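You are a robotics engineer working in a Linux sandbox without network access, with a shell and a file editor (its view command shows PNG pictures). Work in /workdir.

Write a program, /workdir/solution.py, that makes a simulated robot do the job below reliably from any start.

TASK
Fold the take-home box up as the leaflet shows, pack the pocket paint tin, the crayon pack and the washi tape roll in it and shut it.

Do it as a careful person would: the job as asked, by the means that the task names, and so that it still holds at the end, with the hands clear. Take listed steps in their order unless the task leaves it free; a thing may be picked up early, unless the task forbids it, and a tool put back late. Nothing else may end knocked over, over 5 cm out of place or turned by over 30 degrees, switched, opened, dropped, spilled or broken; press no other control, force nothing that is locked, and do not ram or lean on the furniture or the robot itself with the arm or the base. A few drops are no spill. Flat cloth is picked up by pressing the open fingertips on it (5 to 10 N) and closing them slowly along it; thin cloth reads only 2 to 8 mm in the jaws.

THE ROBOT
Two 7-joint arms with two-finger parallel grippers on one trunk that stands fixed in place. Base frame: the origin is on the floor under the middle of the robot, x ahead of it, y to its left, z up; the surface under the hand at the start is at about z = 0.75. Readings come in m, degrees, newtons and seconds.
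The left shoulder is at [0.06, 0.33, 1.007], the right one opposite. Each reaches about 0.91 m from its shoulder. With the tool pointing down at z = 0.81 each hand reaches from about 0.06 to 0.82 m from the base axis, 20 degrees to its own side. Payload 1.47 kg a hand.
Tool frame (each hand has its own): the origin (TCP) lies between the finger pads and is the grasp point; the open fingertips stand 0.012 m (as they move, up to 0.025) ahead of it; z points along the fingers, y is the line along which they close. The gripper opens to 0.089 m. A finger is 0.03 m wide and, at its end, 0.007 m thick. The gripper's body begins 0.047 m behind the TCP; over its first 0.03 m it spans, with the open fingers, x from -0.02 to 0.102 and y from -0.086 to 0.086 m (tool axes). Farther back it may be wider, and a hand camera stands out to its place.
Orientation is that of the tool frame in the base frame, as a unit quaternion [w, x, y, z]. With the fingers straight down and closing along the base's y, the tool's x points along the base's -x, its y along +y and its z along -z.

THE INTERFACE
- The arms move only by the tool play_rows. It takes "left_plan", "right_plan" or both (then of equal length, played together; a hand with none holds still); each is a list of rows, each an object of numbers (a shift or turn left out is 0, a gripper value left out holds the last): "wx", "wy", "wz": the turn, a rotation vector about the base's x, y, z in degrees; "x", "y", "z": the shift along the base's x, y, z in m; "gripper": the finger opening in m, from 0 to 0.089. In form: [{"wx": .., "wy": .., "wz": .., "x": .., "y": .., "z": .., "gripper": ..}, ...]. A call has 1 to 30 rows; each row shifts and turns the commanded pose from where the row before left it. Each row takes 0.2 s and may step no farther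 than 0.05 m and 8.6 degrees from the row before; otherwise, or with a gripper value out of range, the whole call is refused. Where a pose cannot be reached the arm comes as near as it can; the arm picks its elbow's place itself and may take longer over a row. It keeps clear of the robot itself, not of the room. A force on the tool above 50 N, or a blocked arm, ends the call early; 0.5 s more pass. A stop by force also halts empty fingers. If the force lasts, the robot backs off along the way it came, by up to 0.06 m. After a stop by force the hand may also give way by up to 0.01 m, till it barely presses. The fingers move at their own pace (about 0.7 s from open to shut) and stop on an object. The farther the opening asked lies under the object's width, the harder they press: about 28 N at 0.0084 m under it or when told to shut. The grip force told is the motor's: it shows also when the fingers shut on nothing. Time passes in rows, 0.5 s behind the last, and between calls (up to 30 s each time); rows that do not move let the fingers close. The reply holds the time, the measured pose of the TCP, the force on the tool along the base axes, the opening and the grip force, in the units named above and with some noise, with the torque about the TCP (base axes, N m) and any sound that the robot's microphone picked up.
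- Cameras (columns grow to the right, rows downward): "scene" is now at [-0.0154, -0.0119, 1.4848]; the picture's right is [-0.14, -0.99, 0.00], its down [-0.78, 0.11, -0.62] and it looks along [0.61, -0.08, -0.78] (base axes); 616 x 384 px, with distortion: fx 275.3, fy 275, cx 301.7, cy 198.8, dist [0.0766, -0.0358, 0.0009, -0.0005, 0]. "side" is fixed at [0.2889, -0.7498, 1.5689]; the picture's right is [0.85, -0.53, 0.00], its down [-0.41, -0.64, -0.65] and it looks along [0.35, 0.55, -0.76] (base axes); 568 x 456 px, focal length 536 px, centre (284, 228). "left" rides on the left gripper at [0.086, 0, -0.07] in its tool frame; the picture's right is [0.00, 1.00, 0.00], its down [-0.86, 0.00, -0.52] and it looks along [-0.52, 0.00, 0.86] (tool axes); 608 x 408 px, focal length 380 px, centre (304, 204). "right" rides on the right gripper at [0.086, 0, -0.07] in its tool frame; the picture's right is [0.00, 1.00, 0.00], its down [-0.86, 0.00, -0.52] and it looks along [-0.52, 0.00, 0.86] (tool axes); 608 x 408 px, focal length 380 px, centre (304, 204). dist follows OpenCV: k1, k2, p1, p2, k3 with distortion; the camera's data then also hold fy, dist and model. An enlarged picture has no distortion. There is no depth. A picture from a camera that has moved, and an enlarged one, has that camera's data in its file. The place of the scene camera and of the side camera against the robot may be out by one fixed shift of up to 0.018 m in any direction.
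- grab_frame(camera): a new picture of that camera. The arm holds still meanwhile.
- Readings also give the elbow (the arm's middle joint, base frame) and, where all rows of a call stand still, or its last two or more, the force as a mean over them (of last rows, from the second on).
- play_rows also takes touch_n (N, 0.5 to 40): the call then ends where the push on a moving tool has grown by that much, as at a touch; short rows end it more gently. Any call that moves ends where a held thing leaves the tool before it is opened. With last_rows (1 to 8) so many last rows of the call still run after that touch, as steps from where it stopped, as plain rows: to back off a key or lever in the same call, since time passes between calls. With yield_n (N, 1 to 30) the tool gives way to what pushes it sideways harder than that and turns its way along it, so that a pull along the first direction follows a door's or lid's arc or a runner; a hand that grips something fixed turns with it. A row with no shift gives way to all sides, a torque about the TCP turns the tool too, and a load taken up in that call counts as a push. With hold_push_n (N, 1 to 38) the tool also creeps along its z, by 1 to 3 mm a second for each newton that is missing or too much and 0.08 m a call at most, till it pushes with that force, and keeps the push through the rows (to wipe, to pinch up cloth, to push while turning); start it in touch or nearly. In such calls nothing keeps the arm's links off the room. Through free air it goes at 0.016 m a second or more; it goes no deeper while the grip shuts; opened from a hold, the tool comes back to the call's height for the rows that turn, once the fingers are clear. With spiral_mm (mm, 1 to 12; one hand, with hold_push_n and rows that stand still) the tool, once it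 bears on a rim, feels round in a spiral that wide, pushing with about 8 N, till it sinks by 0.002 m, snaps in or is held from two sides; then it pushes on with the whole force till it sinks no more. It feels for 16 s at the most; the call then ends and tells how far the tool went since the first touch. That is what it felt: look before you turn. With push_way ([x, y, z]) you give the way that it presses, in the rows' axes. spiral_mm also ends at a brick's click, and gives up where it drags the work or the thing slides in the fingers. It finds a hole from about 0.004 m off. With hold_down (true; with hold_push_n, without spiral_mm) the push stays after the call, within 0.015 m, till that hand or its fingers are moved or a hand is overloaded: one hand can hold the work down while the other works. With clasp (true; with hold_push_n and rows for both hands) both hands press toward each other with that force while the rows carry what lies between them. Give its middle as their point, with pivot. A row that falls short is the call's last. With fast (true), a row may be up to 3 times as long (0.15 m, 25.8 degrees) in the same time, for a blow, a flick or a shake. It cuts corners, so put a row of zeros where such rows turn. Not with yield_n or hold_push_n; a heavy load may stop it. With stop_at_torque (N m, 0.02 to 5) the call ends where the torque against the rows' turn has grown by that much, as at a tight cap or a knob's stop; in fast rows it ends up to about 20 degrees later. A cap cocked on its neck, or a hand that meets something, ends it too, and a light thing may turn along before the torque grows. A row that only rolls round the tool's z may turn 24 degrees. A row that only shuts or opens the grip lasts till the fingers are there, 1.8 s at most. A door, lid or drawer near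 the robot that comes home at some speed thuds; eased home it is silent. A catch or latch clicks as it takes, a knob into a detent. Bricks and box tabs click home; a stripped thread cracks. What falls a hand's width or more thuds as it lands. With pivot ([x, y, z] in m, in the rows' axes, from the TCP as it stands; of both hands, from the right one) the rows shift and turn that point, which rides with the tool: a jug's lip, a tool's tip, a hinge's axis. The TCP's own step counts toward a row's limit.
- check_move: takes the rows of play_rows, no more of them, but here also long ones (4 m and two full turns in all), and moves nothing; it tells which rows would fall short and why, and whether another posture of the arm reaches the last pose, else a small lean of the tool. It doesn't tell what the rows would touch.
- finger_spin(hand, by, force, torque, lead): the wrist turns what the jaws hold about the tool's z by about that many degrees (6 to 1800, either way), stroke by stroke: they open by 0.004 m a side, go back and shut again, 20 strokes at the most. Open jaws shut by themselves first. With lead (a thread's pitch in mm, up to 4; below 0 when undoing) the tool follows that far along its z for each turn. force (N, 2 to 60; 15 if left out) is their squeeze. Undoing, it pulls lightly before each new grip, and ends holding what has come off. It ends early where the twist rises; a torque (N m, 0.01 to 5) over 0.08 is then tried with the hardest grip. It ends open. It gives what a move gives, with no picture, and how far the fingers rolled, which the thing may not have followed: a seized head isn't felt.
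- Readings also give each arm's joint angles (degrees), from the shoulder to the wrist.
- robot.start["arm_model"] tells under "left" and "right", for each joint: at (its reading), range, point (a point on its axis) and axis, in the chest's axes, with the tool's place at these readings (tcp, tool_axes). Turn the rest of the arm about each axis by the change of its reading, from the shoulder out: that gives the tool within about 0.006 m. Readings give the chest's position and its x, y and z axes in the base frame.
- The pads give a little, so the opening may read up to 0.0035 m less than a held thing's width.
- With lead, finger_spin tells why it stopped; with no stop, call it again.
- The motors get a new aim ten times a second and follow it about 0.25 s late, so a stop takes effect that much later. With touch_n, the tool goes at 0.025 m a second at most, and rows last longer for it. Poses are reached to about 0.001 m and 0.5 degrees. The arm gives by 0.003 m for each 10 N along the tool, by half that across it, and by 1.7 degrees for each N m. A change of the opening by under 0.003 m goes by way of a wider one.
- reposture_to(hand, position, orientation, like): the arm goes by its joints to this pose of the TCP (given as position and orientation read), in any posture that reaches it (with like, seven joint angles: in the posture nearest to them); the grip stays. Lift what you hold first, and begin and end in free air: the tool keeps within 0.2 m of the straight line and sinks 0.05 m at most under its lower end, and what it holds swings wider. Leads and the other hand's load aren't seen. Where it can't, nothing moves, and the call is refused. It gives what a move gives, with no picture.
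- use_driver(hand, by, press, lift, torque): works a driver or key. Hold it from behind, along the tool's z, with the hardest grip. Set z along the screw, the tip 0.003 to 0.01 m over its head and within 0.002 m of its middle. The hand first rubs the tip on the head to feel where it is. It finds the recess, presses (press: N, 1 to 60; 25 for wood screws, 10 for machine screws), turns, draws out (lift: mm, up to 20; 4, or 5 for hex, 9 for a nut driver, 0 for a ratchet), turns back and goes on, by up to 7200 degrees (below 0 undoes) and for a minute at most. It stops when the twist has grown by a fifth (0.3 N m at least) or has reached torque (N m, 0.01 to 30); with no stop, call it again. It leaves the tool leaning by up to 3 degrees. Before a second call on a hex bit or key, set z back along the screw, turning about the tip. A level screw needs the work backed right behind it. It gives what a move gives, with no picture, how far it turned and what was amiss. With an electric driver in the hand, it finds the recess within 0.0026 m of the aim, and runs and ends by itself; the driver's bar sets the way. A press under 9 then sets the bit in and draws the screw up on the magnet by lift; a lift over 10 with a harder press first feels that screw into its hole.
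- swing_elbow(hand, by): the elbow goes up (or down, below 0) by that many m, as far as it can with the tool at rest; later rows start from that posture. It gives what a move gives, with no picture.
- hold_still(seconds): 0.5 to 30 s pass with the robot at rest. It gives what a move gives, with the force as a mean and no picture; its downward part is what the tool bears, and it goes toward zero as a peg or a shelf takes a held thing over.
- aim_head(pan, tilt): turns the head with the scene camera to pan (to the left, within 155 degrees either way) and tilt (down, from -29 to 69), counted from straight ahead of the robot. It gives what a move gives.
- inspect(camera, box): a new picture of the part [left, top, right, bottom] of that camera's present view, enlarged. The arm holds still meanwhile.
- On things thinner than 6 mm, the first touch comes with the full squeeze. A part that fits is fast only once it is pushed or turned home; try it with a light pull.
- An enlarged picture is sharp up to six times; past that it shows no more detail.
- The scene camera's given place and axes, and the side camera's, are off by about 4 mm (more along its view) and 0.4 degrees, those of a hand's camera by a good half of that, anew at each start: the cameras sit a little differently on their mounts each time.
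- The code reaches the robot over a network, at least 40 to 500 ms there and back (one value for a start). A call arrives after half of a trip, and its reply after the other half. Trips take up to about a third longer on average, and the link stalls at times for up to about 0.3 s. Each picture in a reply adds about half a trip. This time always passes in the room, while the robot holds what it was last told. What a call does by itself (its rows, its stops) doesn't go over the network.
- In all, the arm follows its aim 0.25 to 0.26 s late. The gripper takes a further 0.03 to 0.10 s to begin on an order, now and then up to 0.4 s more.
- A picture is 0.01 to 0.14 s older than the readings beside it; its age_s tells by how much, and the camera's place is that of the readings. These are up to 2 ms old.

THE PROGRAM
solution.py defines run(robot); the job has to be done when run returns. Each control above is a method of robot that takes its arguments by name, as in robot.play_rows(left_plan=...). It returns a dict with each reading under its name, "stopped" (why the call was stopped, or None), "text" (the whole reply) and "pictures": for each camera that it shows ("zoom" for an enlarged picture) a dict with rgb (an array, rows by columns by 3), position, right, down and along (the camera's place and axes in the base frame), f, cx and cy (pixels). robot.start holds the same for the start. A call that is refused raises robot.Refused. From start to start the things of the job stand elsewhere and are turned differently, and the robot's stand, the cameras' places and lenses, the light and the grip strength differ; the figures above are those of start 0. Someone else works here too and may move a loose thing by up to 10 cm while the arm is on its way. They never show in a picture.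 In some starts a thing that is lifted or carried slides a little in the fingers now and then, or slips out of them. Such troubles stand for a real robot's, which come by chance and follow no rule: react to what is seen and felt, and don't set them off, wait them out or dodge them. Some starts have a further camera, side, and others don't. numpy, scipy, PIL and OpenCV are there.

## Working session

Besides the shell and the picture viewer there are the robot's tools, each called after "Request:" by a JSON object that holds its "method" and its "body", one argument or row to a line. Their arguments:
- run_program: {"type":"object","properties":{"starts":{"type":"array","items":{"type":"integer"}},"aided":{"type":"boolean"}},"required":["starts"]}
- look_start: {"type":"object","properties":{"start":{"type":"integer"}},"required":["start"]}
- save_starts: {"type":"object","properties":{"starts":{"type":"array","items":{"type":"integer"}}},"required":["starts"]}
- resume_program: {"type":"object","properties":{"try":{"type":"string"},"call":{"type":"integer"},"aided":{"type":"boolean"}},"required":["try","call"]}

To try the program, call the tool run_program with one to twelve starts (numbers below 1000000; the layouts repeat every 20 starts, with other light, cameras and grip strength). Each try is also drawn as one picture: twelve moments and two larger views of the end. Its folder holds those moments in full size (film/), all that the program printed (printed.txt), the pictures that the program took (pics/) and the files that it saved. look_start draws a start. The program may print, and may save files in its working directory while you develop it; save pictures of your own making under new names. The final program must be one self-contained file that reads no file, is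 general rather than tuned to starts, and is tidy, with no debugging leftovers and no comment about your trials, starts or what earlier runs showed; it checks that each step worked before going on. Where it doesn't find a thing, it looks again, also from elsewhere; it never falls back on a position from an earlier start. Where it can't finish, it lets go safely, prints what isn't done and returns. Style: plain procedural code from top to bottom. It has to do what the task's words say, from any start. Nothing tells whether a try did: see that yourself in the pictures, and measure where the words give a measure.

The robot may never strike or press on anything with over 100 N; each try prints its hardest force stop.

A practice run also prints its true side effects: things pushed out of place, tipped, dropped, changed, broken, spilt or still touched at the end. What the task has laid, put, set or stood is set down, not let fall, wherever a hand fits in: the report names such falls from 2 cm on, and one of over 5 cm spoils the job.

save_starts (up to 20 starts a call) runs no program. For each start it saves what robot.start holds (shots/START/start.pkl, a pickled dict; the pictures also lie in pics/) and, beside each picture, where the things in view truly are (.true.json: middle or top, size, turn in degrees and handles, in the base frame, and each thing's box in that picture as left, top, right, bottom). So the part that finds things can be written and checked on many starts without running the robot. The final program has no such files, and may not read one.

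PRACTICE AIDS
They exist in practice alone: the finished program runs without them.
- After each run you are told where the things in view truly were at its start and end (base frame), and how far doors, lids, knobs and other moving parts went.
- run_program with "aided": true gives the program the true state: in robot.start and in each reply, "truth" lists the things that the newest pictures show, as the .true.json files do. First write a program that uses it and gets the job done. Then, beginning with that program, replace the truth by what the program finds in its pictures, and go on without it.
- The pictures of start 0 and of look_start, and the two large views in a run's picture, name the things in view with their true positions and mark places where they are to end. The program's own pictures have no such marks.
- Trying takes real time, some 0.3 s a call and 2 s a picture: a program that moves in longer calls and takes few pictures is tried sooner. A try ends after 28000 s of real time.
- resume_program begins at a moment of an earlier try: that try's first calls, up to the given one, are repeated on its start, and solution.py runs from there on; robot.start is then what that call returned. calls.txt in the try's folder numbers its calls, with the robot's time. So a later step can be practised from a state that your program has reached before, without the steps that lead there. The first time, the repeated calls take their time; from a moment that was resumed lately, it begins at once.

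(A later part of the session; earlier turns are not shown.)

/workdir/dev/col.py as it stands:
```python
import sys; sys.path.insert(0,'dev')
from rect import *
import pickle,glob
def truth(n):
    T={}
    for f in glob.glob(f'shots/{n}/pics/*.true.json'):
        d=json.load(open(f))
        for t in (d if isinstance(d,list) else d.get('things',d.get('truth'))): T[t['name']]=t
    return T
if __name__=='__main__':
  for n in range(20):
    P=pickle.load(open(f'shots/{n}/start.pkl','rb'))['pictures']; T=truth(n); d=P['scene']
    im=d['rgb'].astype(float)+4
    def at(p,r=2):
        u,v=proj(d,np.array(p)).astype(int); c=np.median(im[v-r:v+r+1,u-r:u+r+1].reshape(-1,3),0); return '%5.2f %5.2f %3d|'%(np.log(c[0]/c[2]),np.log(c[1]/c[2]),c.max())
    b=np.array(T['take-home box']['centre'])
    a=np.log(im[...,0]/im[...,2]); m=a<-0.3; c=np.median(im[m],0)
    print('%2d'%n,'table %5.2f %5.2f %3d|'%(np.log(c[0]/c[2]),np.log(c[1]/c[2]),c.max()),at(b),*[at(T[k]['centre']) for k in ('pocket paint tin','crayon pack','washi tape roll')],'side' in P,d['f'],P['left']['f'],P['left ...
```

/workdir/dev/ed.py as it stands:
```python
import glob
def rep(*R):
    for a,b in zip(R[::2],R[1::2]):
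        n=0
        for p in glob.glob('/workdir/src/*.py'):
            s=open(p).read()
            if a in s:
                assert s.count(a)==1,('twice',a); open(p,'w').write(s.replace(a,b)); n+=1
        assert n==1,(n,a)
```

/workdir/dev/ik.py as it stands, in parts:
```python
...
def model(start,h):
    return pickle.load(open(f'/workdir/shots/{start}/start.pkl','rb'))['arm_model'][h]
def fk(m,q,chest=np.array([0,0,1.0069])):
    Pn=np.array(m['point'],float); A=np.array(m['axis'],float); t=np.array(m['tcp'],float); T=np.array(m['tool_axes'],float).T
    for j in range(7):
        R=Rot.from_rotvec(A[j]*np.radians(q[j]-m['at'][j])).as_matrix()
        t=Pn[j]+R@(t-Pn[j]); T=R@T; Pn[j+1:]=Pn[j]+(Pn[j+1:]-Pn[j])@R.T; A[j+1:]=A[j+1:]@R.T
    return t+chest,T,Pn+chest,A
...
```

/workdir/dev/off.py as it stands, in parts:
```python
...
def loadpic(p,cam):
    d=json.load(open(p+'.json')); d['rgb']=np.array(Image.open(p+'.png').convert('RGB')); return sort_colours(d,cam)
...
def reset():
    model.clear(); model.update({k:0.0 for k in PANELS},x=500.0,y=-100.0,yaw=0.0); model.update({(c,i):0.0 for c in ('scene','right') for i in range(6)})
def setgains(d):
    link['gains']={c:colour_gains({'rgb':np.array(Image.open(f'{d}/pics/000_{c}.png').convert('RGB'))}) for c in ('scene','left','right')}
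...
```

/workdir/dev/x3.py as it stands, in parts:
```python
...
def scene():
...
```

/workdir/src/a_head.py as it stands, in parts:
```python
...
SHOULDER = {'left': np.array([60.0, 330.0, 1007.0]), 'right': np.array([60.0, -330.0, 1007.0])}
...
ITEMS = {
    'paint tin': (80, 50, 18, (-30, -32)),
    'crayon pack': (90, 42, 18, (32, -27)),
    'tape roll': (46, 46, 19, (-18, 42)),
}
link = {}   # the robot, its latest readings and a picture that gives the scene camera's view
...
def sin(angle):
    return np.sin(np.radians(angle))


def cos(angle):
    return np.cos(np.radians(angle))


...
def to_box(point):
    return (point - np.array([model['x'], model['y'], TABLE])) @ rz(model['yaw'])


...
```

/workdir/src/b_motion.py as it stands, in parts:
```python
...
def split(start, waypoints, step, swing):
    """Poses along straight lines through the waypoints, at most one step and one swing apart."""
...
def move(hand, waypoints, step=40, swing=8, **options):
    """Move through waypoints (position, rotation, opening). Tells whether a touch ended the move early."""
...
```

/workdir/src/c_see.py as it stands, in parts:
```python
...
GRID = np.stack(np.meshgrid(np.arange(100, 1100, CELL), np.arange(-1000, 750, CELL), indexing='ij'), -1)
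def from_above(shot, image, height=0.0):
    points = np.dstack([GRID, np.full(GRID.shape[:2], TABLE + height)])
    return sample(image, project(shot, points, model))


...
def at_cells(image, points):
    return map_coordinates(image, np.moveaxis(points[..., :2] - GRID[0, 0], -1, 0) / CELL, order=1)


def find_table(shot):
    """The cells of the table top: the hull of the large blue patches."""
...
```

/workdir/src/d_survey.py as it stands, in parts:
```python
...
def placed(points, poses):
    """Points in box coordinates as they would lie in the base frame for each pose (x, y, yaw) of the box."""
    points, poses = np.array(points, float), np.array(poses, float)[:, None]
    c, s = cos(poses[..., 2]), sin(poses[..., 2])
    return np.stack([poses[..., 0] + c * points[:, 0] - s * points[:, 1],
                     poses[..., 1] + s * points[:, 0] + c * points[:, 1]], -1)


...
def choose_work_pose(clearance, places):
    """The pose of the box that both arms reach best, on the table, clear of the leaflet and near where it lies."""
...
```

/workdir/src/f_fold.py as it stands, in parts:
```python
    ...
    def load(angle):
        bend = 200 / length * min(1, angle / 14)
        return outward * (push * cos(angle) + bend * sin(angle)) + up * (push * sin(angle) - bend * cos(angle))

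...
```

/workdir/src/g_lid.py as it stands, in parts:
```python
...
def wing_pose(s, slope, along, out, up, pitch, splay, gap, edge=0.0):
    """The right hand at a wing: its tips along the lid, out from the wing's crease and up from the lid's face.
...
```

```bash
cd /workdir; dev/ts 102_start506 262 275 | cut -c1-220; grep -n "joint angles\|^27[0-9]\|elbow" runs/102_start506/stops.txt | cut -c1-300 | tail -20; cat dev/ik.py; python - <<'EOF'
import pickle,numpy as np
a=pickle.load(open('shots/6/start.pkl','rb'))['arm_model']['right']
for k,v in a.items(): print(k,v)
EOF
grep -c "out of reach" runs/09[3-9]_*/printed.txt; grep "out of reach" runs/09[3-9]_*/printed.txt | cut -c1-220
```

```text
263 stow:238 R[-79.9 -455.2 266.1] F[0 0 -1] g40.0/0
265 stow:244 R[-77.5 -455.7 265.6] F[1 -0 -0] g0.0/23
268 approach:257 R[-100 -219.6 88.6] F[-0 0 0] g70.2/0
269 fold_wing:1254 R[-99 -220.7 88.5] F[1 -2 0] g4.8/4
270 grip:204 R[-99 -220.7 88.6] F[-1 -3 0] g4.8/3
271 fold_wing:1256 R[-97.1 -198.1 115.1] F[-5 0 -2] g6.9/6
272 fold_wing:1256 R[-95.6 -196.9 117.5] F[-4 1 -2] g7.5/6
273 fold_wing:1256 R[-95.5 -196.2 118.3] F[-3 3 -4] g7.5/7
274 grip:204 R[-95.9 -196.2 119.1] F[-0 0 -0] g37.7/0
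9:left_joint angles: [-155.7, -107.8, 23.1, 122.2, 60.6, 154.6, 175.1]
10:left_elbow: [0.3369, 0.2278, 0.9651]
18:right_joint angles: [21.1, 5.9, 17.2, 103.1, -1.9, 71.2, -141.2]
19:right_elbow: [0.1258, -0.286, 1.293]
24:271 {'right_plan': [{'x': -0.0009051806550897936, 'y': 0.004127138212973875, 'z': 0.0053414772883415935, 'wx': -1.993098857130182, 'wy': 2.0297452801710176, 'wz': -3.22556997453441}, {'x': -0.0009051806550897936, 'y': 0.004127138212973819, 'z': 0.0053414772883415935, 'wx': -1.9930988571301853, 'w
33:left_joint angles: [-51.2, -52.8, 102.9, 135.7, 94.6, 53.2, 88.4]
34:left_elbow: [-0.052, 0.112, 1.1781]
41:right_joint angles: [14.8, -115.9, -90.7, 181.1, -57.8, 86.8, 45.1]
42:right_elbow: [-0.1823, -0.447, 0.8777]
48:272 {'right_plan': [{'x': -0.0002665571701254521, 'y': 0.0039795051373377535, 'z': 0.004751793433961098, 'wx': -2.0508853581720343, 'wy': 1.6183689835644197, 'wz': -3.491516546536103, 'gripper': 0.005}, {'x': -0.0002665571701253953, 'y': 0.0039795051373377535, 'z': 0.004751793433960984, 'wx': -2.
57:left_joint angles: [-51.2, -52.8, 102.9, 135.7, 94.7, 53.1, 88.5]
58:left_elbow: [-0.0514, 0.1073, 1.1734]
65:right_joint angles: [17.6, -115.9, -87.7, 181.2, -57.5, 86.0, 49.0]
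66:right_elbow: [-0.1763, -0.4593, 0.8809]
72:273 {'right_plan': [{'x': -0.0018331143402508588, 'y': 0.006059010274675529, 'z': 0.006703586867922013, 'wx': -3.107988608930295, 'wy': 1.949634422885478, 'wz': -5.512781438884183, 'gripper': 0.005}, {'x': 0.00018621106496556194, 'y': 0.004928154689871121, 'z': 0.0035046244529114575, 'wx': -2.241
81:left_joint angles: [-51.2, -52.8, 102.9, 135.7, 94.8, 53.1, 88.6]
82:left_elbow: [-0.0514, 0.1073, 1.1734]
89:right_joint angles: [17.7, -116.0, -87.1, 181.5, -57.3, 85.9, 49.6]
90:right_elbow: [-0.1763, -0.4593, 0.8809]
import pickle, numpy as np
from scipy.spatial.transform import Rotation as Rot
from scipy.optimize import least_squares
def model(start,h):
    return pickle.load(open(f'/workdir/shots/{start}/start.pkl','rb'))['arm_model'][h]
def fk(m,q,chest=np.array([0,0,1.0069])):
    Pn=np.array(m['point'],float); A=np.array(m['axis'],float); t=np.array(m['tcp'],float); T=np.array(m['tool_axes'],float).T
    for j in range(7):
        R=Rot.from_rotvec(A[j]*np.radians(q[j]-m['at'][j])).as_matrix()
        t=Pn[j]+R@(t-Pn[j]); T=R@T; Pn[j+1:]=Pn[j]+(Pn[j+1:]-Pn[j])@R.T; A[j+1:]=A[j+1:]@R.T
    return t+chest,T,Pn+chest,A
if __name__=='__main__':
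    for s in (17,0,3):
        d=pickle.load(open(f'/workdir/shots/{s}/start.pkl','rb'))
        print(s,d['chest position'],d['left_position'],d['left_joint angles'],d['right_joint angles'])
    print(d.keys())
    for h in('left','right'):
        m=model(17,h)
        for k,v in m.items(): print(h,k,np.round(v,3).tolist() if not isinstance(v,str) else v)
at [35.65, -5.45, 6.63, 102.6, 0.63, 82.81, -137.85]
range [[-175.0, 175.0], [-116.0, 118.0], [-175.0, 175.0], [-3.0, 181.0], [-175.0, 175.0], [-95.0, 178.0], [-175.0, 175.0]]
point [[0.06, -0.33, 0.0], [0.06, -0.33, 0.0], [0.0374, -0.3462, 0.2917], [0.0761, -0.311, 0.2966], [0.3345, -0.0758, 0.3307], [0.3345, -0.0758, 0.3307], [0.3908, -0.0247, 0.2337]]
axis [[0.0, 0.0, 1.0], [-0.5829, 0.8126, 0.0], [-0.0771, -0.0553, 0.9955], [-0.6723, 0.7402, -0.011], [0.7353, 0.6661, -0.1251], [-0.6713, 0.7411, 0.0], [0.0, 0.0, -1.0]]
slides [False, False, False, False, False, False, False]
tcp [0.3908, -0.0247, 0.0839]
tool_axes [[-1.0, -0.0004, 0.0], [-0.0004, 1.0, 0.0], [0.0, 0.0, -1.0]]
runs/093_start307/printed.txt:0
runs/093_start312/printed.txt:6
runs/093_start318/printed.txt:0
runs/094_start318/printed.txt:0
runs/095_start318/printed.txt:0
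runs/096_start307/printed.txt:0
runs/097_start400/printed.txt:0
runs/097_start401/printed.txt:0
runs/097_start405/printed.txt:0
runs/097_start406/printed.txt:0
runs/097_start409/printed.txt:0
runs/097_start410/printed.txt:0
runs/097_start412/printed.txt:0
runs/097_start413/printed.txt:0
runs/097_start415/printed.txt:0
runs/097_start418/printed.txt:0
runs/098_start415/printed.txt:0
runs/099_start406/printed.txt:0
runs/093_start312/printed.txt:  >> 380 left hand out of reach, approached as far as the arm can: row 14 (row 14: joint 7 at its end (1 is at the shoulder); short by 0.001 m and 8.0 degrees)
runs/093_start312/printed.txt:  >> 384 left hand out of reach, approached as far as the arm can: row 15 (row 15: the arm would meet the robot's body; short by 0.005 m and 2.0 degrees)
runs/093_start312/printed.txt:  >> 385 left hand out of reach, approached as far as the arm can: row 1 (row 1: the arm would meet the robot's body; short by 0.008 m and 5.0 degrees)
runs/093_start312/printed.txt:  >> 393 left hand out of reach, approached as far as the arm can: row 15 (row 15: joint 7 at its end (1 is at the shoulder); short by 0.001 m and 8.0 degrees)
runs/093_start312/printed.txt:  >> 397 left hand out of reach, approached as far as the arm can: row 15 (row 15: the arm would meet the robot's body; short by 0.006 m and 3.0 degrees)
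runs/093_start312/printed.txt:  >> 398 left hand out of reach, approached as far as the arm can: row 1 (row 1: the arm would meet the robot's body; short by 0.01 m and 5.0 degrees)
```

```bash
cd /workdir && cat > dev/k1.py <<'EOF'
exec(open('dev/off.py').read())
import ik
m=ik.model(6,'right')
for q in ([14.8, -115.9, -90.7, 181.1, -57.8, 86.8, 45.1],[17.7, -116.0, -87.1, 181.5, -57.3, 85.9, 49.6]):
    t,T,P,A=ik.fk(m,q); print(t*1000,P[4]*1000,P[6]*1000,np.linalg.norm(P[4]-P[0])*1000, T.T)
for j4 in (150,160,170,175,181):
    t,T,P,A=ik.fk(m,[0,0,0,j4,0,0,0]); print(j4,np.linalg.norm(P[4]-P[0])*1000)
EOF
python dev/k1.py; sed -n 24,46p runs/102_start506/stops.txt | cut -c1-200 | tail -21
```

```text
[ 264.04 -265.92  882.96] [ 136.44 -437.55 1027.71] [ 225.88 -360.21  992.93] 133.5807435929245 [[ 0.93 -0.38 -0.  ]
 [-0.28 -0.68 -0.68]
 [ 0.25  0.63 -0.73]]
[ 265.43 -263.2   886.52] [ 138.2  -432.02 1034.86] [ 226.59 -353.84  999.29] 131.55186400286226 [[ 0.91 -0.41 -0.01]
 [-0.32 -0.68 -0.66]
 [ 0.26  0.61 -0.75]]
150 293.0447663102992
160 242.5523068691446
170 190.88539564321687
175 164.93106233858833
181 134.09189876444907
left_position: [0.3354, -0.0534, 0.7765]
left_orientation: [0.143, 0.636, 0.75, -0.112]
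left_contact_force: [-1.3, -0.4, 31.4]
left_still pressing with: 30
left_wrist_torque: [0.23, -0.09, -0.02]
left_grip_width: 0.0615
left_gripper_force: 9.8
left_joint angles: [-51.2, -52.8, 102.9, 135.7, 94.6, 53.2, 88.4]
left_elbow: [-0.052, 0.112, 1.1781]
right_position: [0.2641, -0.266, 0.8832]
right_orientation: [-0.358, 0.913, -0.18, 0.07]
right_contact_force: [-4.7, -0.6, -1.8]
right_wrist_torque: [-0.07, -0.04, 0.15]
right_grip_width: 0.0069
right_gripper_force: 5.6
right_joint angles: [14.8, -115.9, -90.7, 181.1, -57.8, 86.8, 45.1]
right_elbow: [-0.1823, -0.447, 0.8777]
right hand out of reach, approached as far as the arm can: row 7 (row 7: joint 2, 4 at its end (1 is at the shoulder); short by 0.006 m and 4.0 degrees)
right joints allow a turn about the tool's z of: [130.0, -220.0]
chest position: [-0.0004, -0.0001, 1.007]
chest axes: [[1.0, 0.0001, 0.0004], [-0.0001, 1.0, 0.0], [-0.0004, 0.0, 1.0]]
```

```bash
cd /workdir && cat > dev/k2.py <<'EOF'
exec(open('dev/off.py').read())
reset()
def d(wp): p,R,_=wp; w=p-247*R[:,2]; return np.linalg.norm(w-SHOULDER['right'])
def path(s,rest,splayf):
    def fork(angle, splay, gap, slope=rest, along=161, radius=22, up=0):
        return wing_pose(s, slope, along, radius * cos(angle), radius * sin(angle) + up, angle, splay, gap)
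    def jaws(out, up, pitch, splay, gap, slope=rest, along=160):
        return wing_pose(s, slope, along, out - gap / 2 * sin(pitch), up + gap / 2 * cos(pitch), pitch, splay, gap, 15)
    tw=[fork(0,12,70,along=240,radius=32,up=90),fork(0,15,5)]+[fork(a,splayf(a),5,min(50,rest+a/2.5)) for a in (15,30,45,60,75,90,105,118,130)]+[fork(110, 45, 5, 45), fork(90, 45, 5, 40), fork(72, 40, 5),fork(72, 40, 30, along=210, radius=80)]
    l=rest+6
    pi=[jaws(35, 110, 20, 10, 38, along=200),jaws(30, -30, -25, 10, 38, along=170),jaws(-3, -2, -25, 15, 38, l),jaws(-12, -2, -5, 22, 35, l), jaws(-36, -2, 0, 30, 35, l),jaws(12, -6, 0, 20, 70, along=170),jaws(15, -6, 0, 15, 70, along=260)]
    return np.array([d(w) for w in tw]).round(),np.array([d(w) for w in pi]).round()
for pose_ in ((340,-40,10),(338,-39,9),(350,-30,10),(350,-20,10),(360,-40,10),(340,-80,10),(340,-100,0),(340,-120,10)):
    model.update(zip(('x','y','yaw'),pose_))
    print(pose_,*path(-1,32,lambda a:min(45,15+a/3)))
model.update(x=338,y=-39,yaw=9)
for f in (lambda a:15,lambda a:np.clip(15+(a-45)/2,15,45),lambda a:np.clip(10+(a-45)*.6,10,45)): print(*path(-1,32,f))
EOF
python dev/k2.py; for r in 097_start406 097_start418 082_start66; do grep -A3 "^#9" runs/$r/looks.txt | cut -c1-100; done
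```

```text
(340, -40, 10) [291. 263. 212. 179. 183. 212. 255. 305. 348. 381. 408. 353. 284. 222. 253.] [259. 290. 255. 220. 199. 228. 311.]
(338, -39, 9) [282. 254. 203. 171. 178. 208. 252. 302. 345. 377. 403. 348. 279. 215. 247.] [251. 282. 246. 211. 190. 219. 302.]
(350, -30, 10) [291. 264. 214. 183. 192. 222. 266. 317. 360. 394. 420. 364. 295. 230. 259.] [262. 290. 257. 222. 202. 229. 310.]
(350, -20, 10) [285. 257. 209. 180. 193. 225. 270. 321. 364. 397. 423. 367. 297. 229. 258.] [257. 284. 251. 217. 197. 222. 303.]
(360, -40, 10) [305. 278. 228. 195. 199. 227. 270. 320. 365. 399. 426. 370. 301. 240. 268.] [274. 304. 271. 236. 216. 243. 324.]
(340, -80, 10) [319. 291. 239. 198. 186. 206. 243. 290. 335. 370. 398. 344. 278. 231. 263.] [282. 320. 282. 247. 226. 258. 343.]
(340, -100, 0) [274. 244. 192. 153. 153. 179. 219. 266. 307. 338. 364. 310. 244. 187. 227.] [238. 275. 233. 199. 177. 211. 298.]
(340, -120, 10) [349. 322. 270. 223. 198. 209. 238. 280. 326. 363. 393. 339. 278. 246. 279.] [308. 352. 311. 278. 256. 290. 376.]
[282. 254. 224. 212. 219. 237. 257. 278. 299. 315. 329. 348. 279. 215. 247.] [251. 282. 246. 211. 190. 219. 302.]
[282. 254. 224. 212. 219. 224. 250. 293. 345. 377. 403. 348. 279. 215. 247.] [251. 282. 246. 211. 190. 219. 302.]
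[282. 254. 245. 233. 235. 229. 250. 293. 345. 377. 403. 348. 279. 215. 247.] [251. 282. 246. 211. 190. 219. 302.]
#9 fold the near wing @306 t=516
  L308 (353,-33,9.2)
  L321 (353,-33,9.5) lid=5 wN=65
  L334 (354,-33,10.2) lid=7 wN=88
#9 fold the near wing @291 t=510
  L293 (359,-39,9.7)
  L306 (360,-40,9.7) wN=67
  L319 (360,-39,9.9) lid=9 wN=85
#9 fold the near wing @269 t=534
  L271 (349,-25,8.9) e(-1.4,-0.0,-0.1) A=90/90 B=90/93 C=90/86 sF=90/90 sN=89/90 efF=90/90 efN=90/90
  L286 (350,-25,9.1) e(-1.7,-0.3,-0.0) lid=9/12 wN=67
  L299 (351,-24,9.6) e(-1.4,-0.0,0.1) wN=91
```

```bash
cd /workdir && PYTHONPATH=dev python - <<'EOF'
from ed import rep
rep("""    move('right', [fork(angle, min(45, 15 + angle / 3), 5, min(50, rest + angle / 2.5))""",
"""    move('right', [fork(angle, np.clip(angle / 2 - 5, 15, 45), 5, min(50, rest + angle / 2.5))""")
EOF
python dev/build.py dev first=9 v=1 retries=1 from=102_start506
```

```text
resume 102_start506 call 266
```

Request:
{"method": "resume_program", "body": {
  "try": "102_start506",
  "call": 266,
  "aided": true
}}

```text
start 506: the program ran to its end; ended at 595 s after 75 calls; force stops 0; side effects: none; picture: runs/103_start506/film.png
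truly, at the start (base frame, m): take-home box middle [0.329, -0.009, 0.751], turned 177.0 degrees; pocket paint tin middle [0.358, 0.286, 0.759], turned -119.0 degrees; take-home box inside top [0.329, -0.011, 0.753], turned 177.0 degrees; crayon pack middle [0.534, 0.259, 0.759], turned -67.0 degrees; washi tape roll middle [0.545, 0.153, 0.759], turned 142.0 degrees; take-home box left side middle [0.437, -0.015, 0.751], turned to -0.0 degrees (shut 90.0, open 0.0); take-home box left back ear middle [0.43, -0.128, 0.751], turned to 0.0 degrees (shut 90.0, open 0.0); take-home box left front ear middle [0.443, 0.097, 0.751], turned to -0.0 degrees (shut 90.0, open 0.0); take-home box back wall middle [0.322, -0.122, 0.751], turned to -0.0 degrees (shut 90.0, open 0.0); take-home box front wall middle [0.336, 0.104, 0.751], turned to -0.0 degrees (shut 90.0, open 0.0); box leaflet middle [0.643, -0.226, 0.883], turned -108.0 degrees; take-home box wall top middle [0.337, 0.134, 0.751], turned to -0.0 degrees (shut 90.0, open 0.0); take-home box left lid wing middle [0.413, -0.239, 0.751], turned to 0.0 degrees (shut 90.0, open 0.0); take-home box inner wall middle [0.339, 0.163, 0.751], turned to -0.0 degrees (shut 90.0, open 0.0); take-home box right side middle [0.221, -0.002, 0.751], turned to -0.0 degrees (shut 90.0, open 0.0); take-home box lid middle [0.316, -0.23, 0.751], turned to 0.0 degrees (shut 90.0, open 0.0)
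truly, at the end (base frame, m): take-home box middle [0.341, -0.041, 0.751], turned -169.0 degrees; pocket paint tin middle [0.358, 0.286, 0.759], turned -119.0 degrees; take-home box inside top [0.341, -0.043, 0.753], turned -169.0 degrees; crayon pack middle [0.534, 0.259, 0.759], turned -67.0 degrees; washi tape roll middle [0.545, 0.153, 0.759], turned 142.0 degrees; take-home box lid flap middle [0.394, -0.322, 0.881], turned to -0.6 degrees (shut 90.0, open 0.0); take-home box right lid wing middle [0.301, -0.244, 0.84], turned to 89.4 degrees (shut 90.0, open 0.0); take-home box lid middle [0.378, -0.239, 0.821], turned to 11.1 degrees (shut 90.0, open 0.0); take-home box left lid wing middle [0.475, -0.224, 0.823], turned to 0.2 degrees (shut 90.0, open 0.0); folded painting t-shirt middle [0.589, 0.675, 0.781], turned -89.0 degrees; take-home box back wall middle [0.361, -0.15, 0.763], turned to 24.4 degrees (shut 90.0, open 0.0); take-home box right back ear middle [0.305, -0.136, 0.778], turned to 83.7 degrees (shut 90.0, open 0.0)
truly, parts that move: take-home box left side turns from 90 (shut) to 0 (open) degrees: -0 at the start, -0 to 158.5 on the way, 89.6 at the end; take-home box left back ear turns from 90 (shut) to 0 (open) degrees: 0 at the start, -68.3 to 161.8 on the way, 83.4 at the end; take-home box left front ear turns from 90 (shut) to 0 (open) degrees: -0 at the start, -68.3 to 155.2 on the way, 89.6 at the end; take-home box back wall turns from 90 (shut) to 0 (open) degrees: -0 at the start, -0.1 to 39.5 on the way, 24.4 at the end; take-home box front wall turns from 90 (shut) to 0 (open) degrees: -0 at the start, -0 to 90.6 on the way, 89.5 at the end; take-home box wall top turns from 90 (shut) to 0 (open) degrees: -0 at the start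, -0 to 120.1 on the way, 93.8 at the end; take-home box left lid wing turns from 90 (shut) to 0 (open) degrees: 0 at the start, 0 to 0.2 on the way, 0.2 at the end; take-home box inner wall turns from 90 (shut) to 0 (open) degrees: -0 at the start, -0.9 to 109 on the way, 85.4 at the end
#9 fold the near wing @267 t=462
  L268 (336,-40,8.9) e(-2.6,-0.3,-0.3) A=90/90 B=90/94 C=90/85 sF=90/90 sN=89/90 efF=87/90 efN=87/90 ebF=83/83 ebN=84/84 bk=28/25 lid=7/11
  L281 (336,-40,9.0) e(-2.4,-0.3,-0.2) wN=61
  >> 289 right hand out of reach, approached as far as the arm can: row 3 (row 3: the arm would meet the robot's body; short by 0.012 m and 0.0 degrees)
  L295 (340,-40,12.7) e(-2.5,0.0,-0.1) wN=81
Could not fold the near wing: the near wing does not stand square.
  L302 (336,-39,12.9) e(-2.8,1.4,0.1) wN=81/82
#9 fold the near wing @302 t=528
  L303 (336,-39,12.9) e(-2.8,1.5,0.1)
  L314 (337,-42,10.1) e(-2.8,-0.4,-0.1)
  L320 (337,-42,10.2) e(-2.5,-0.2,-0.1) bk=26/23
  >> 327 right hand out of reach, approached as far as the arm can: row 2 (row 2: the arm would meet the robot's body; short by 0.007 m and 0.0 degrees)
  >> 328 right hand out of reach, approached as far as the arm can: row 1 (row 1: the arm would meet the robot's body; short by 0.017 m and 0.0 degrees)
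Could not fold the near wing: the right hand cannot reach there.
  L341 (338,-42,10.6) e(-2.6,-0.3,-0.0) wN=87/89
#9 fold the near wing @341 t=595
dev stop
```

```bash
cd /workdir; dev/ts 103_start506 272 332 | cut -c1-170; grep -n "right_joint angles\|^[0-9][0-9][0-9] \|right_elbow\|right_position" runs/103_start506/stops.txt | cut -c1-100 | tail -20
```

```text
272 fold_wing:1256 R[-67.3 -174.3 138.5] F[-0 1 -1] g6.5/5 ebF=86 ebN=86 bk=40 lid=15 wN=107
273 fold_wing:1256 R[-62.2 -176.6 136.9] F[1 -2 2] g6.5/6 wN=123
274 fold_wing:1258 R[-82.6 -209.9 107.1] F[2 -2 1] g4.5/4 ebF=84 ebN=84 bk=24 lid=12 wN=70
275 fold_wing:1259 R[-84 -209.3 106.2] F[1 1 1] g30.2/0 wN=62
276 fold_wing:1260 R[-102 -218.6 179.3] F[0 -1 -0] g30.2/0
278 stow:238 R[-77.9 -455 266.6] F[0 0 0] g30.2/0
280 stow:244 R[-77.2 -453.9 265.9] F[0 0 0] g0.0/23
282 approach:257 R[-120.5 -228.5 142.9] F[0 -0 -2] g38.1/0
283 fold_wing:1267 R[-95.8 -225.1 74.1] F[0 -0 0] g38.1/0
284 fold_wing:1268 R[-96.4 -203.3 107.1] F[-1 -1 1] g38.1/0 bk=28 wN=66
285 fold_wing:1269 R[-54.2 -196.2 110.9] F[-4 -0 -1] g35.1/1 bk=31 lid=14 wN=118
286 fold_wing:1270 R[-54 -203 101.1] F[-1 1 -1] g12.8/0  LOST lid=13 wN=150
287 fold_wing:1270 R[-54.3 -203.5 100.4] F[-2 -2 0] g13.9/6 wN=145
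288 grip:204 R[-54.4 -203.8 100.5] F[-2 -3 2] g13.9/5
289 fold_wing:1272 R[-56.3 -193.5 117.9] F[-0 -1 -0] g69.9/1 bk=29 wN=83
290 fold_wing:1273 R[-105.1 -283.5 163.1] F[-0 -0 -0] g69.9/0 bk=25
292 stow:238 R[-79.4 -455.5 272.8] F[-1 1 -0] g69.9/0
294 stow:244 R[-78.1 -453 265.3] F[1 0 0] g0.0/21 lid=11
299 stow:238 L[96.7 464.7 270.1] F[0 -1 0] g57.5/0
301 stow:244 L[94.5 459.7 265.7] F[-0 -1 0] g0.0/23
304 approach:257 R[-83.7 -28.4 23.9] F[1 0 -1] g34.0/0
305 slide_box:1013 R[-81.6 -28.6 24.1] F[-0 0 0] g2.7/24
306 grip:204 R[-81.6 -28.7 24.1] F[1 0 -0] g2.7/26
307 slide_box:1021 R[-82.3 -29.6 25.7] F[1 -0 0] g2.7/25
308 grip:204 R[-82 -29.8 25.4] F[0 -1 -0] g30.1/0
311 stow:238 R[-86.9 -454.6 264.5] F[-0 -0 1] g30.1/0
313 stow:244 R[-89.5 -451.3 265.5] F[0 0 -0] g0.3/23
315 approach:257 L[-2.6 -20 16.7] F[-0 -1 1] g58.2/0
316 hold:287 L[-2.5 -20.1 8.3] F[-0 -0 1] g58.2/0  TOUCH 
317 press:263 L[-1.8 -20.2 7.8] F[-3 3 16] g59.9/5
318 press:263 L[-1.3 -20.2 7.2] F[-3 3 30] g62.1/11
319 press:263 L[-2.2 -20.3 7.2] F[-1 1 30] g62.1/11
321 approach:257 R[-120.9 -234.1 137.6] F[1 -1 -0] g38.1/0
322 fold_wing:1267 R[-93.1 -227.3 70.6] F[-1 -0 0] g38.1/0
323 fold_wing:1268 R[-94.9 -206 102.6] F[-1 1 0] g38.1/0 bk=27
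324 fold_wing:1269 R[-55.2 -200.5 104.6] F[-2 1 -0] g35.0/1 wN=134
325 fold_wing:1270 R[-54.4 -207.4 96.3] F[-1 -1 1] g13.5/3 bk=30 wN=162
326 grip:204 R[-54.3 -207.5 96.3] F[-1 -1 1] g13.5/3
327 fold_wing:1272 R[-54.4 -199.5 105.6] F[-1 1 -1] g49.4/0 bk=27 wN=90
328 fold_wing:1272 R[-56.9 -202.3 108.9] F[0 -0 1] g69.7/0 bk=25
329 grip:204 R[-60 -206.8 111.6] F[1 -0 0] g88.2/0
332 stow:238 R[-87.9 -451.6 279.5] F[0 1 -0] g88.2/0
1:289 {'right_plan': [{'x': -0.0007916863760798947, 'y': 0.0057842944341156225, 'z': 0.0068539836087
12:right_position: [0.3033, -0.2533, 0.878]
18:right_joint angles: [11.0, -105.7, -112.9, 180.8, -68.5, 69.0, 15.1]
19:right_elbow: [-0.2032, -0.4303, 0.9029]
25:327 {'right_plan': [{'x': -0.0008575964907697085, 'y': 0.0054741931575167085, 'z': 0.007096453921
36:right_position: [0.3109, -0.2656, 0.8672]
42:right_joint angles: [-40.1, -30.4, 9.5, 175.8, 69.9, 71.9, -74.9]
43:right_elbow: [-0.0124, -0.2582, 1.2837]
49:328 {'right_plan': [{'x': 0.0001411704283987092, 'y': 0.013418641792976358, 'z': 0.01123624079777
60:right_position: [0.3104, -0.2656, 0.8684]
66:right_joint angles: [-40.1, -30.8, 9.4, 175.9, 69.7, 72.1, -74.6]
67:right_elbow: [-0.0158, -0.2543, 1.2846]
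```

View /workdir/runs/103_start506/film.png

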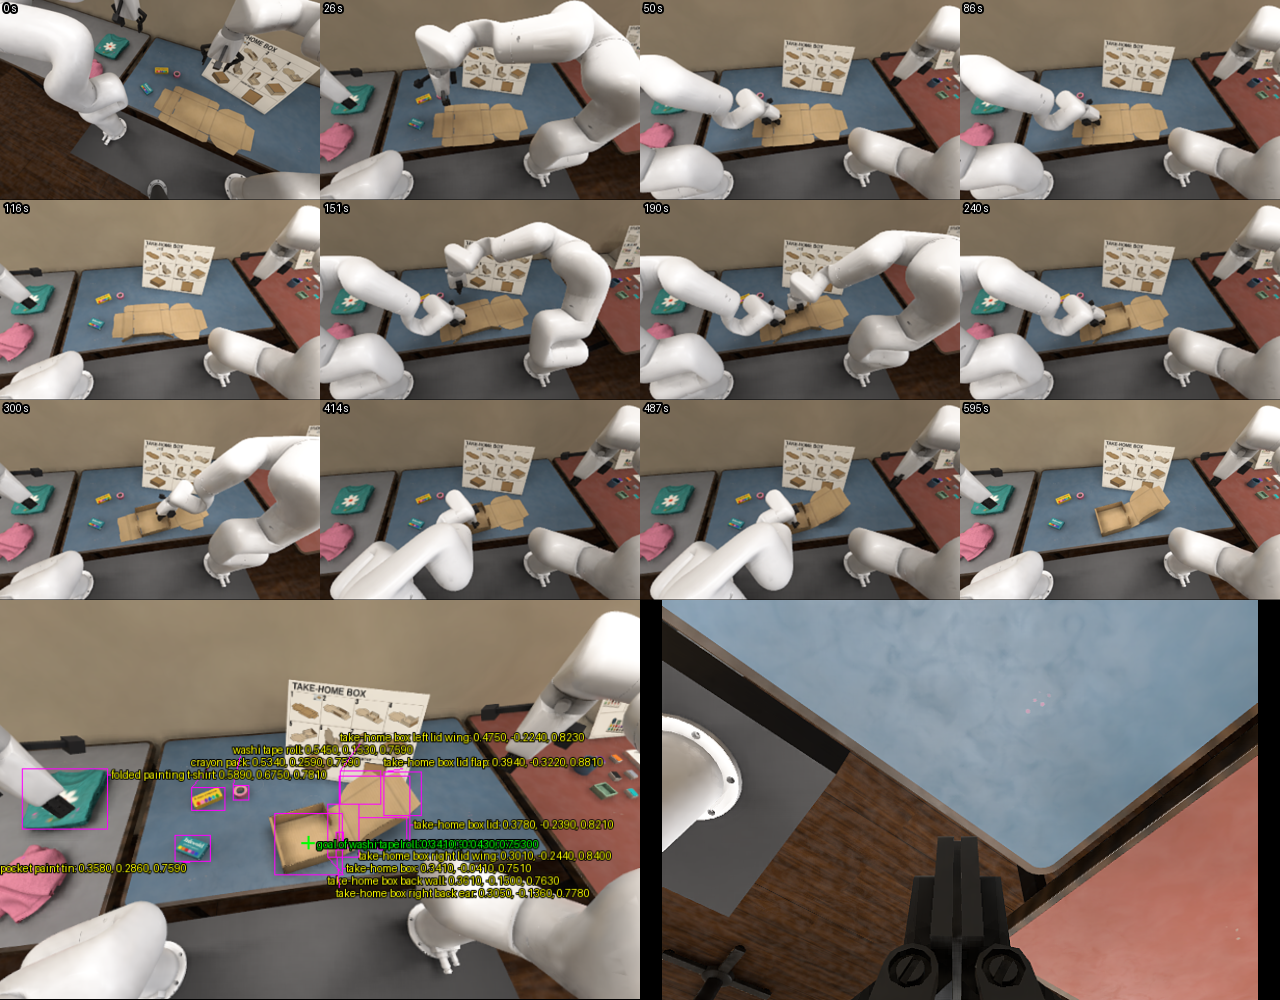

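```bash
cd /workdir && cat > dev/k3.py <<'EOF'
exec(open('dev/off.py').read())
ims=[]
for r in sys.argv[1:]:
    st=pickle.load(open(sorted(glob.glob(f'runs/{r}/state2_*.pkl'))[0],'rb')); model.update(st['model']); cl=st['link']['clearance']; w=st['link']['work']
    setgains(f'runs/{r}')
    fs=sorted(glob.glob(f'runs/{r}/pics/*scene.png')); sh=loadpic(fs[3][:-4],'scene') if len(fs)>3 else loadpic(fs[-1][:-4],'scene')
    im=from_above(sh,sh['rgb']).copy(); im[cl==0]=(im[cl==0]*.5+[127,0,0]).astype(np.uint8)
    im=cv2.resize(im,None,fx=3,fy=3)
    far_edge = [(185, y) for y in range(-120, 121, 30)] + [(110, -200), (110, -290), (0, 235), (0, -400)]
    for p in placed(far_edge,[w])[0]: cv2.circle(im,tuple(int(v) for v in (p-GRID[0,0])[::-1]),4,(0,255,0),-1)
    print(r,w,at_cells(cl,placed(far_edge,[w]))[0].round())
    ims.append(im[0:750,350:1300][::-1,::-1])
Image.fromarray(np.hstack(ims)).save('pics/m.png')
EOF
python dev/k3.py 102_start506 097_start418
```

```text
102_start506 [340. -40.  10.] [ 31.  45.  59.  73.  87. 102. 116. 138. 160.  59.  18. 370.  90.]
097_start418 [360. -40.  10.] [ 20.  28.  33.  39.  47.  67.  93. 120. 148.  71.  50. 343. 133.]
```

View /workdir/pics/m.png

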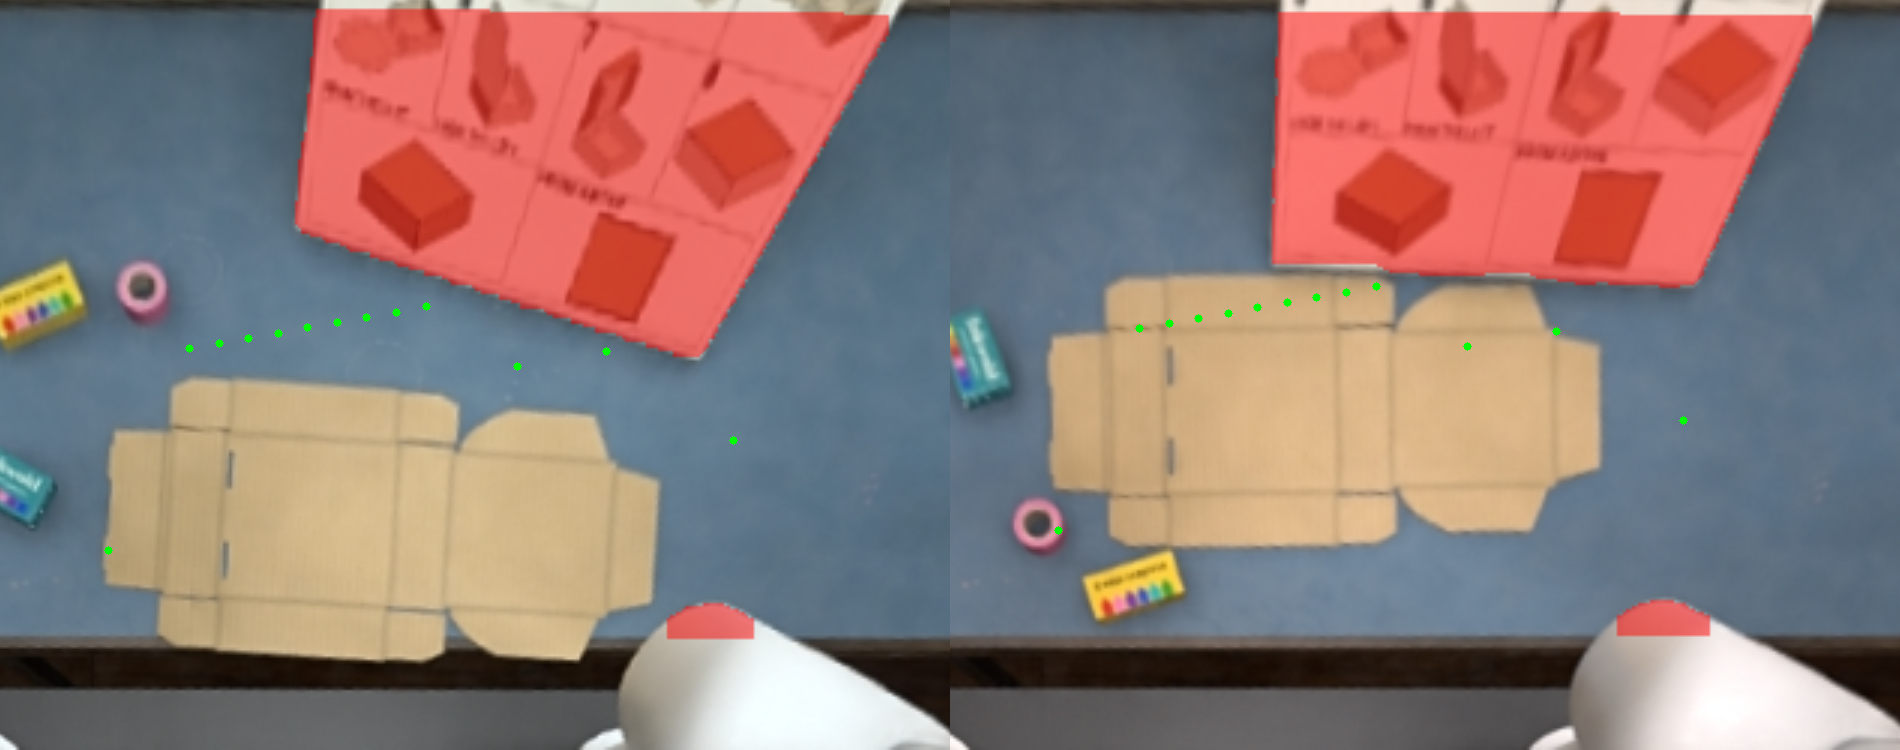

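```bash
cd /workdir && cat > dev/k2.py <<'EOF'
exec(open('dev/off.py').read())
reset()
def W(wp): p,R,_=wp; return p-247*R[:,2]
def d(wp): return np.linalg.norm(W(wp)-SHOULDER['right'])
def path(s,rest):
    def fork(angle, splay, gap, slope=rest, along=161, radius=22, up=0):
        return wing_pose(s, slope, along, radius * cos(angle), radius * sin(angle) + up, angle, splay, gap)
    def jaws(out, up, pitch, splay, gap, slope=rest, along=160):
        return wing_pose(s, slope, along, out - gap / 2 * sin(pitch), up + gap / 2 * cos(pitch), pitch, splay, gap, 15)
    l=rest+6
    return [fork(30,15,5,44),fork(45,17.5,5,50),fork(30,25,5,44),fork(72, 40, 5),jaws(-36, -2, 0, 30, 35, l),jaws(-36, -2, 0, 30, 70, l),jaws(-36, -2, 0, 30, 70, rest+3),jaws(12, -6, 0, 20, 70, along=170),jaws(-36, -2, 0, 30, 60, rest+3,along=170)]
print(np.array([to_box(W(w)) for w in path(-1,33)]).round())
for pose_ in ((336,-40,8.9),(337,-42,10.2),(353,-33,9.5),(350,-25,9),(360,-40,10),(360,0,10),(370,20,10),(370,40,10),(380,40,10),(380,60,10),(360,20,14)):
    model.update(zip(('x','y','yaw'),pose_))
    print(pose_,np.array([d(w) for w in path(-1,33)]).round())
EOF
python dev/k2.py; grep -h "^  work" runs/09[37]_*/printed.txt runs/08*/printed.txt | sort | uniq -c
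```

```text
[[-157. -359.  329.]
 [-150. -300.  370.]
 [-195. -332.  334.]
 [-138. -294.  359.]
 [-190. -378.  257.]
 [-187. -363.  268.]
 [-187. -377.  253.]
 [-194. -418.  251.]
 [-188. -389.  256.]]
(336, -40, 8.9) [210. 210. 169. 213. 185. 177. 186. 214. 195.]
(337, -42, 10.2) [220. 217. 178. 220. 196. 188. 197. 225. 206.]
(353, -33, 9.5) [226. 226. 184. 230. 200. 192. 201. 226. 208.]
(350, -25, 9) [217. 221. 176. 225. 189. 183. 191. 215. 198.]
(360, -40, 10) [238. 236. 195. 240. 213. 205. 214. 239. 222.]
(360, 0, 10) [226. 234. 185. 239. 194. 189. 196. 215. 202.]
(370, 20, 10) [231. 244. 191. 250. 197. 194. 199. 214. 204.]
(370, 40, 10) [230. 247. 191. 254. 192. 191. 194. 206. 198.]
(380, 40, 10) [239. 256. 201. 263. 202. 200. 204. 215. 208.]
(380, 60, 10) [239. 260. 202. 268. 199. 199. 202. 209. 204.]
(360, 20, 14) [248. 255. 206. 260. 217. 212. 219. 237. 224.]
      2   work [ 430. -130.    0.]
      1   work [ 430. -140.    4.]
      1   work [ 440. -120.    2.]
      1   work [ 440. -120.    4.]
      1   work [ 450. -110.    0.]
      1   work [ 460. -100.    0.]
      1   work [350. -30.  10.]
      2   work [360. -40.  10.]
      1   work [470. -90.  -2.]
      4   work [480. -90.   2.]
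      1   work [520. -60.  -2.]
```

```bash
cd /workdir && PYTHONPATH=dev python - <<'EOF'
from ed import rep
rep("for yaw in range(-10, 11, 2)]","for yaw in range(-10, 17, 2)]","(-175, -375)","(-188, -365)")
EOF
cat > dev/k4.py <<'EOF'
exec(open('dev/off.py').read())
def W(wp): p,R,_=wp; return p-247*R[:,2]
def d(wp): return np.linalg.norm(W(wp)-SHOULDER['right'])
def jaws(out, up, pitch, splay, gap, slope, along=160):
    return wing_pose(-1, slope, along, out - gap / 2 * sin(pitch), up + gap / 2 * cos(pitch), pitch, splay, gap, 15)
for r in sys.argv[1:]:
    st=pickle.load(open(sorted(glob.glob(f'runs/{r}/state2_*.pkl'))[0],'rb')); model.update(st['model']); cl=st['link']['clearance']; w0=st['link']['work']
    setgains(f'runs/{r}')
    fs=sorted(glob.glob(f'runs/{r}/pics/*scene.png')); link['table']=find_table(loadpic(fs[2][:-4],'scene'))
    n=int(r.split('start')[1])%20; T=truth(n,'scene') if 0 else None
    tj=json.load(open(glob.glob(f'shots/{n}/pics/*scene*.true.json')[0])); tj=tj if isinstance(tj,list) else tj.get('things',tj)
    places={k:np.array([*np.array(t['centre'][:2])*1000,0]) for t in tj for k in ITEMS if k in t['name']}
    w=choose_work_pose(cl,places); model.update(zip(('x','y','yaw'),w))
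    far_edge = [(185, -120),(110, -200), (110, -290),(122,-278)]
    print(r,w0,w,len(places),at_cells(cl,placed(far_edge,[w]))[0].round(),round(d(jaws(-36,-2,0,30,70,39))))
EOF
python dev/k4.py 102_start506 $(cd runs; ls -d 097_* 093_*)
```

```text
102_start506 [340. -40.  10.] [350.  60.  16.] 3 [51. 68. 20. 16.] 211
093_start307 [ 450. -110.    0.] [ 450. -110.    0.] 3 [ 77. 156. 162. 149.] 249
093_start312 [ 440. -120.    4.] [ 440. -120.    4.] 3 [49. 95. 83. 71.] 275
093_start318 [360. -40.  10.] [350. -30.  16.] 3 [25. 63. 36. 30.] 234
097_start400 [520. -60.  -2.] [520. -60.  -2.] 3 [ 75. 155. 152. 141.] 275
097_start401 [ 430. -130.    0.] [ 430. -130.    0.] 3 [100. 172. 178. 164.] 246
097_start405 [ 460. -100.    0.] [ 460. -100.    0.] 3 [ 74. 154. 160. 145.] 252
097_start406 [350. -30.  10.] [350.  60.  16.] 3 [52. 69. 20. 15.] 211
097_start409 [470. -90.  -2.] [470. -90.  -2.] 3 [ 45. 143. 170. 155.] 241
097_start410 [480. -90.   2.] [480. -90.   2.] 3 [ 76. 145. 139. 127.] 278
097_start412 [ 440. -120.    2.] [ 440. -120.    4.] 3 [49. 97. 81. 68.] 275
097_start413 [480. -90.   2.] [480. -90.   2.] 3 [ 93. 153. 142. 130.] 278
097_start415 [480. -90.   2.] [480. -90.   2.] 3 [ 88. 172. 183. 169.] 278
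097_start418 [360. -40.  10.] [350. -30.  16.] 3 [25. 63. 37. 33.] 234
```

```bash
cd /workdir && PYTHONPATH=dev python - <<'EOF'
from ed import rep
rep("""    move('right', [fork(angle, np.clip(angle / 2 - 5, 15, 45), 5, min(50, rest + angle / 2.5))""",
"""    move('right', [fork(angle, min(45, 15 + angle / 3), 5, min(50, rest + angle / 2.5))""")
EOF
python dev/build.py dev retries=2
```

```text
(no output)
```

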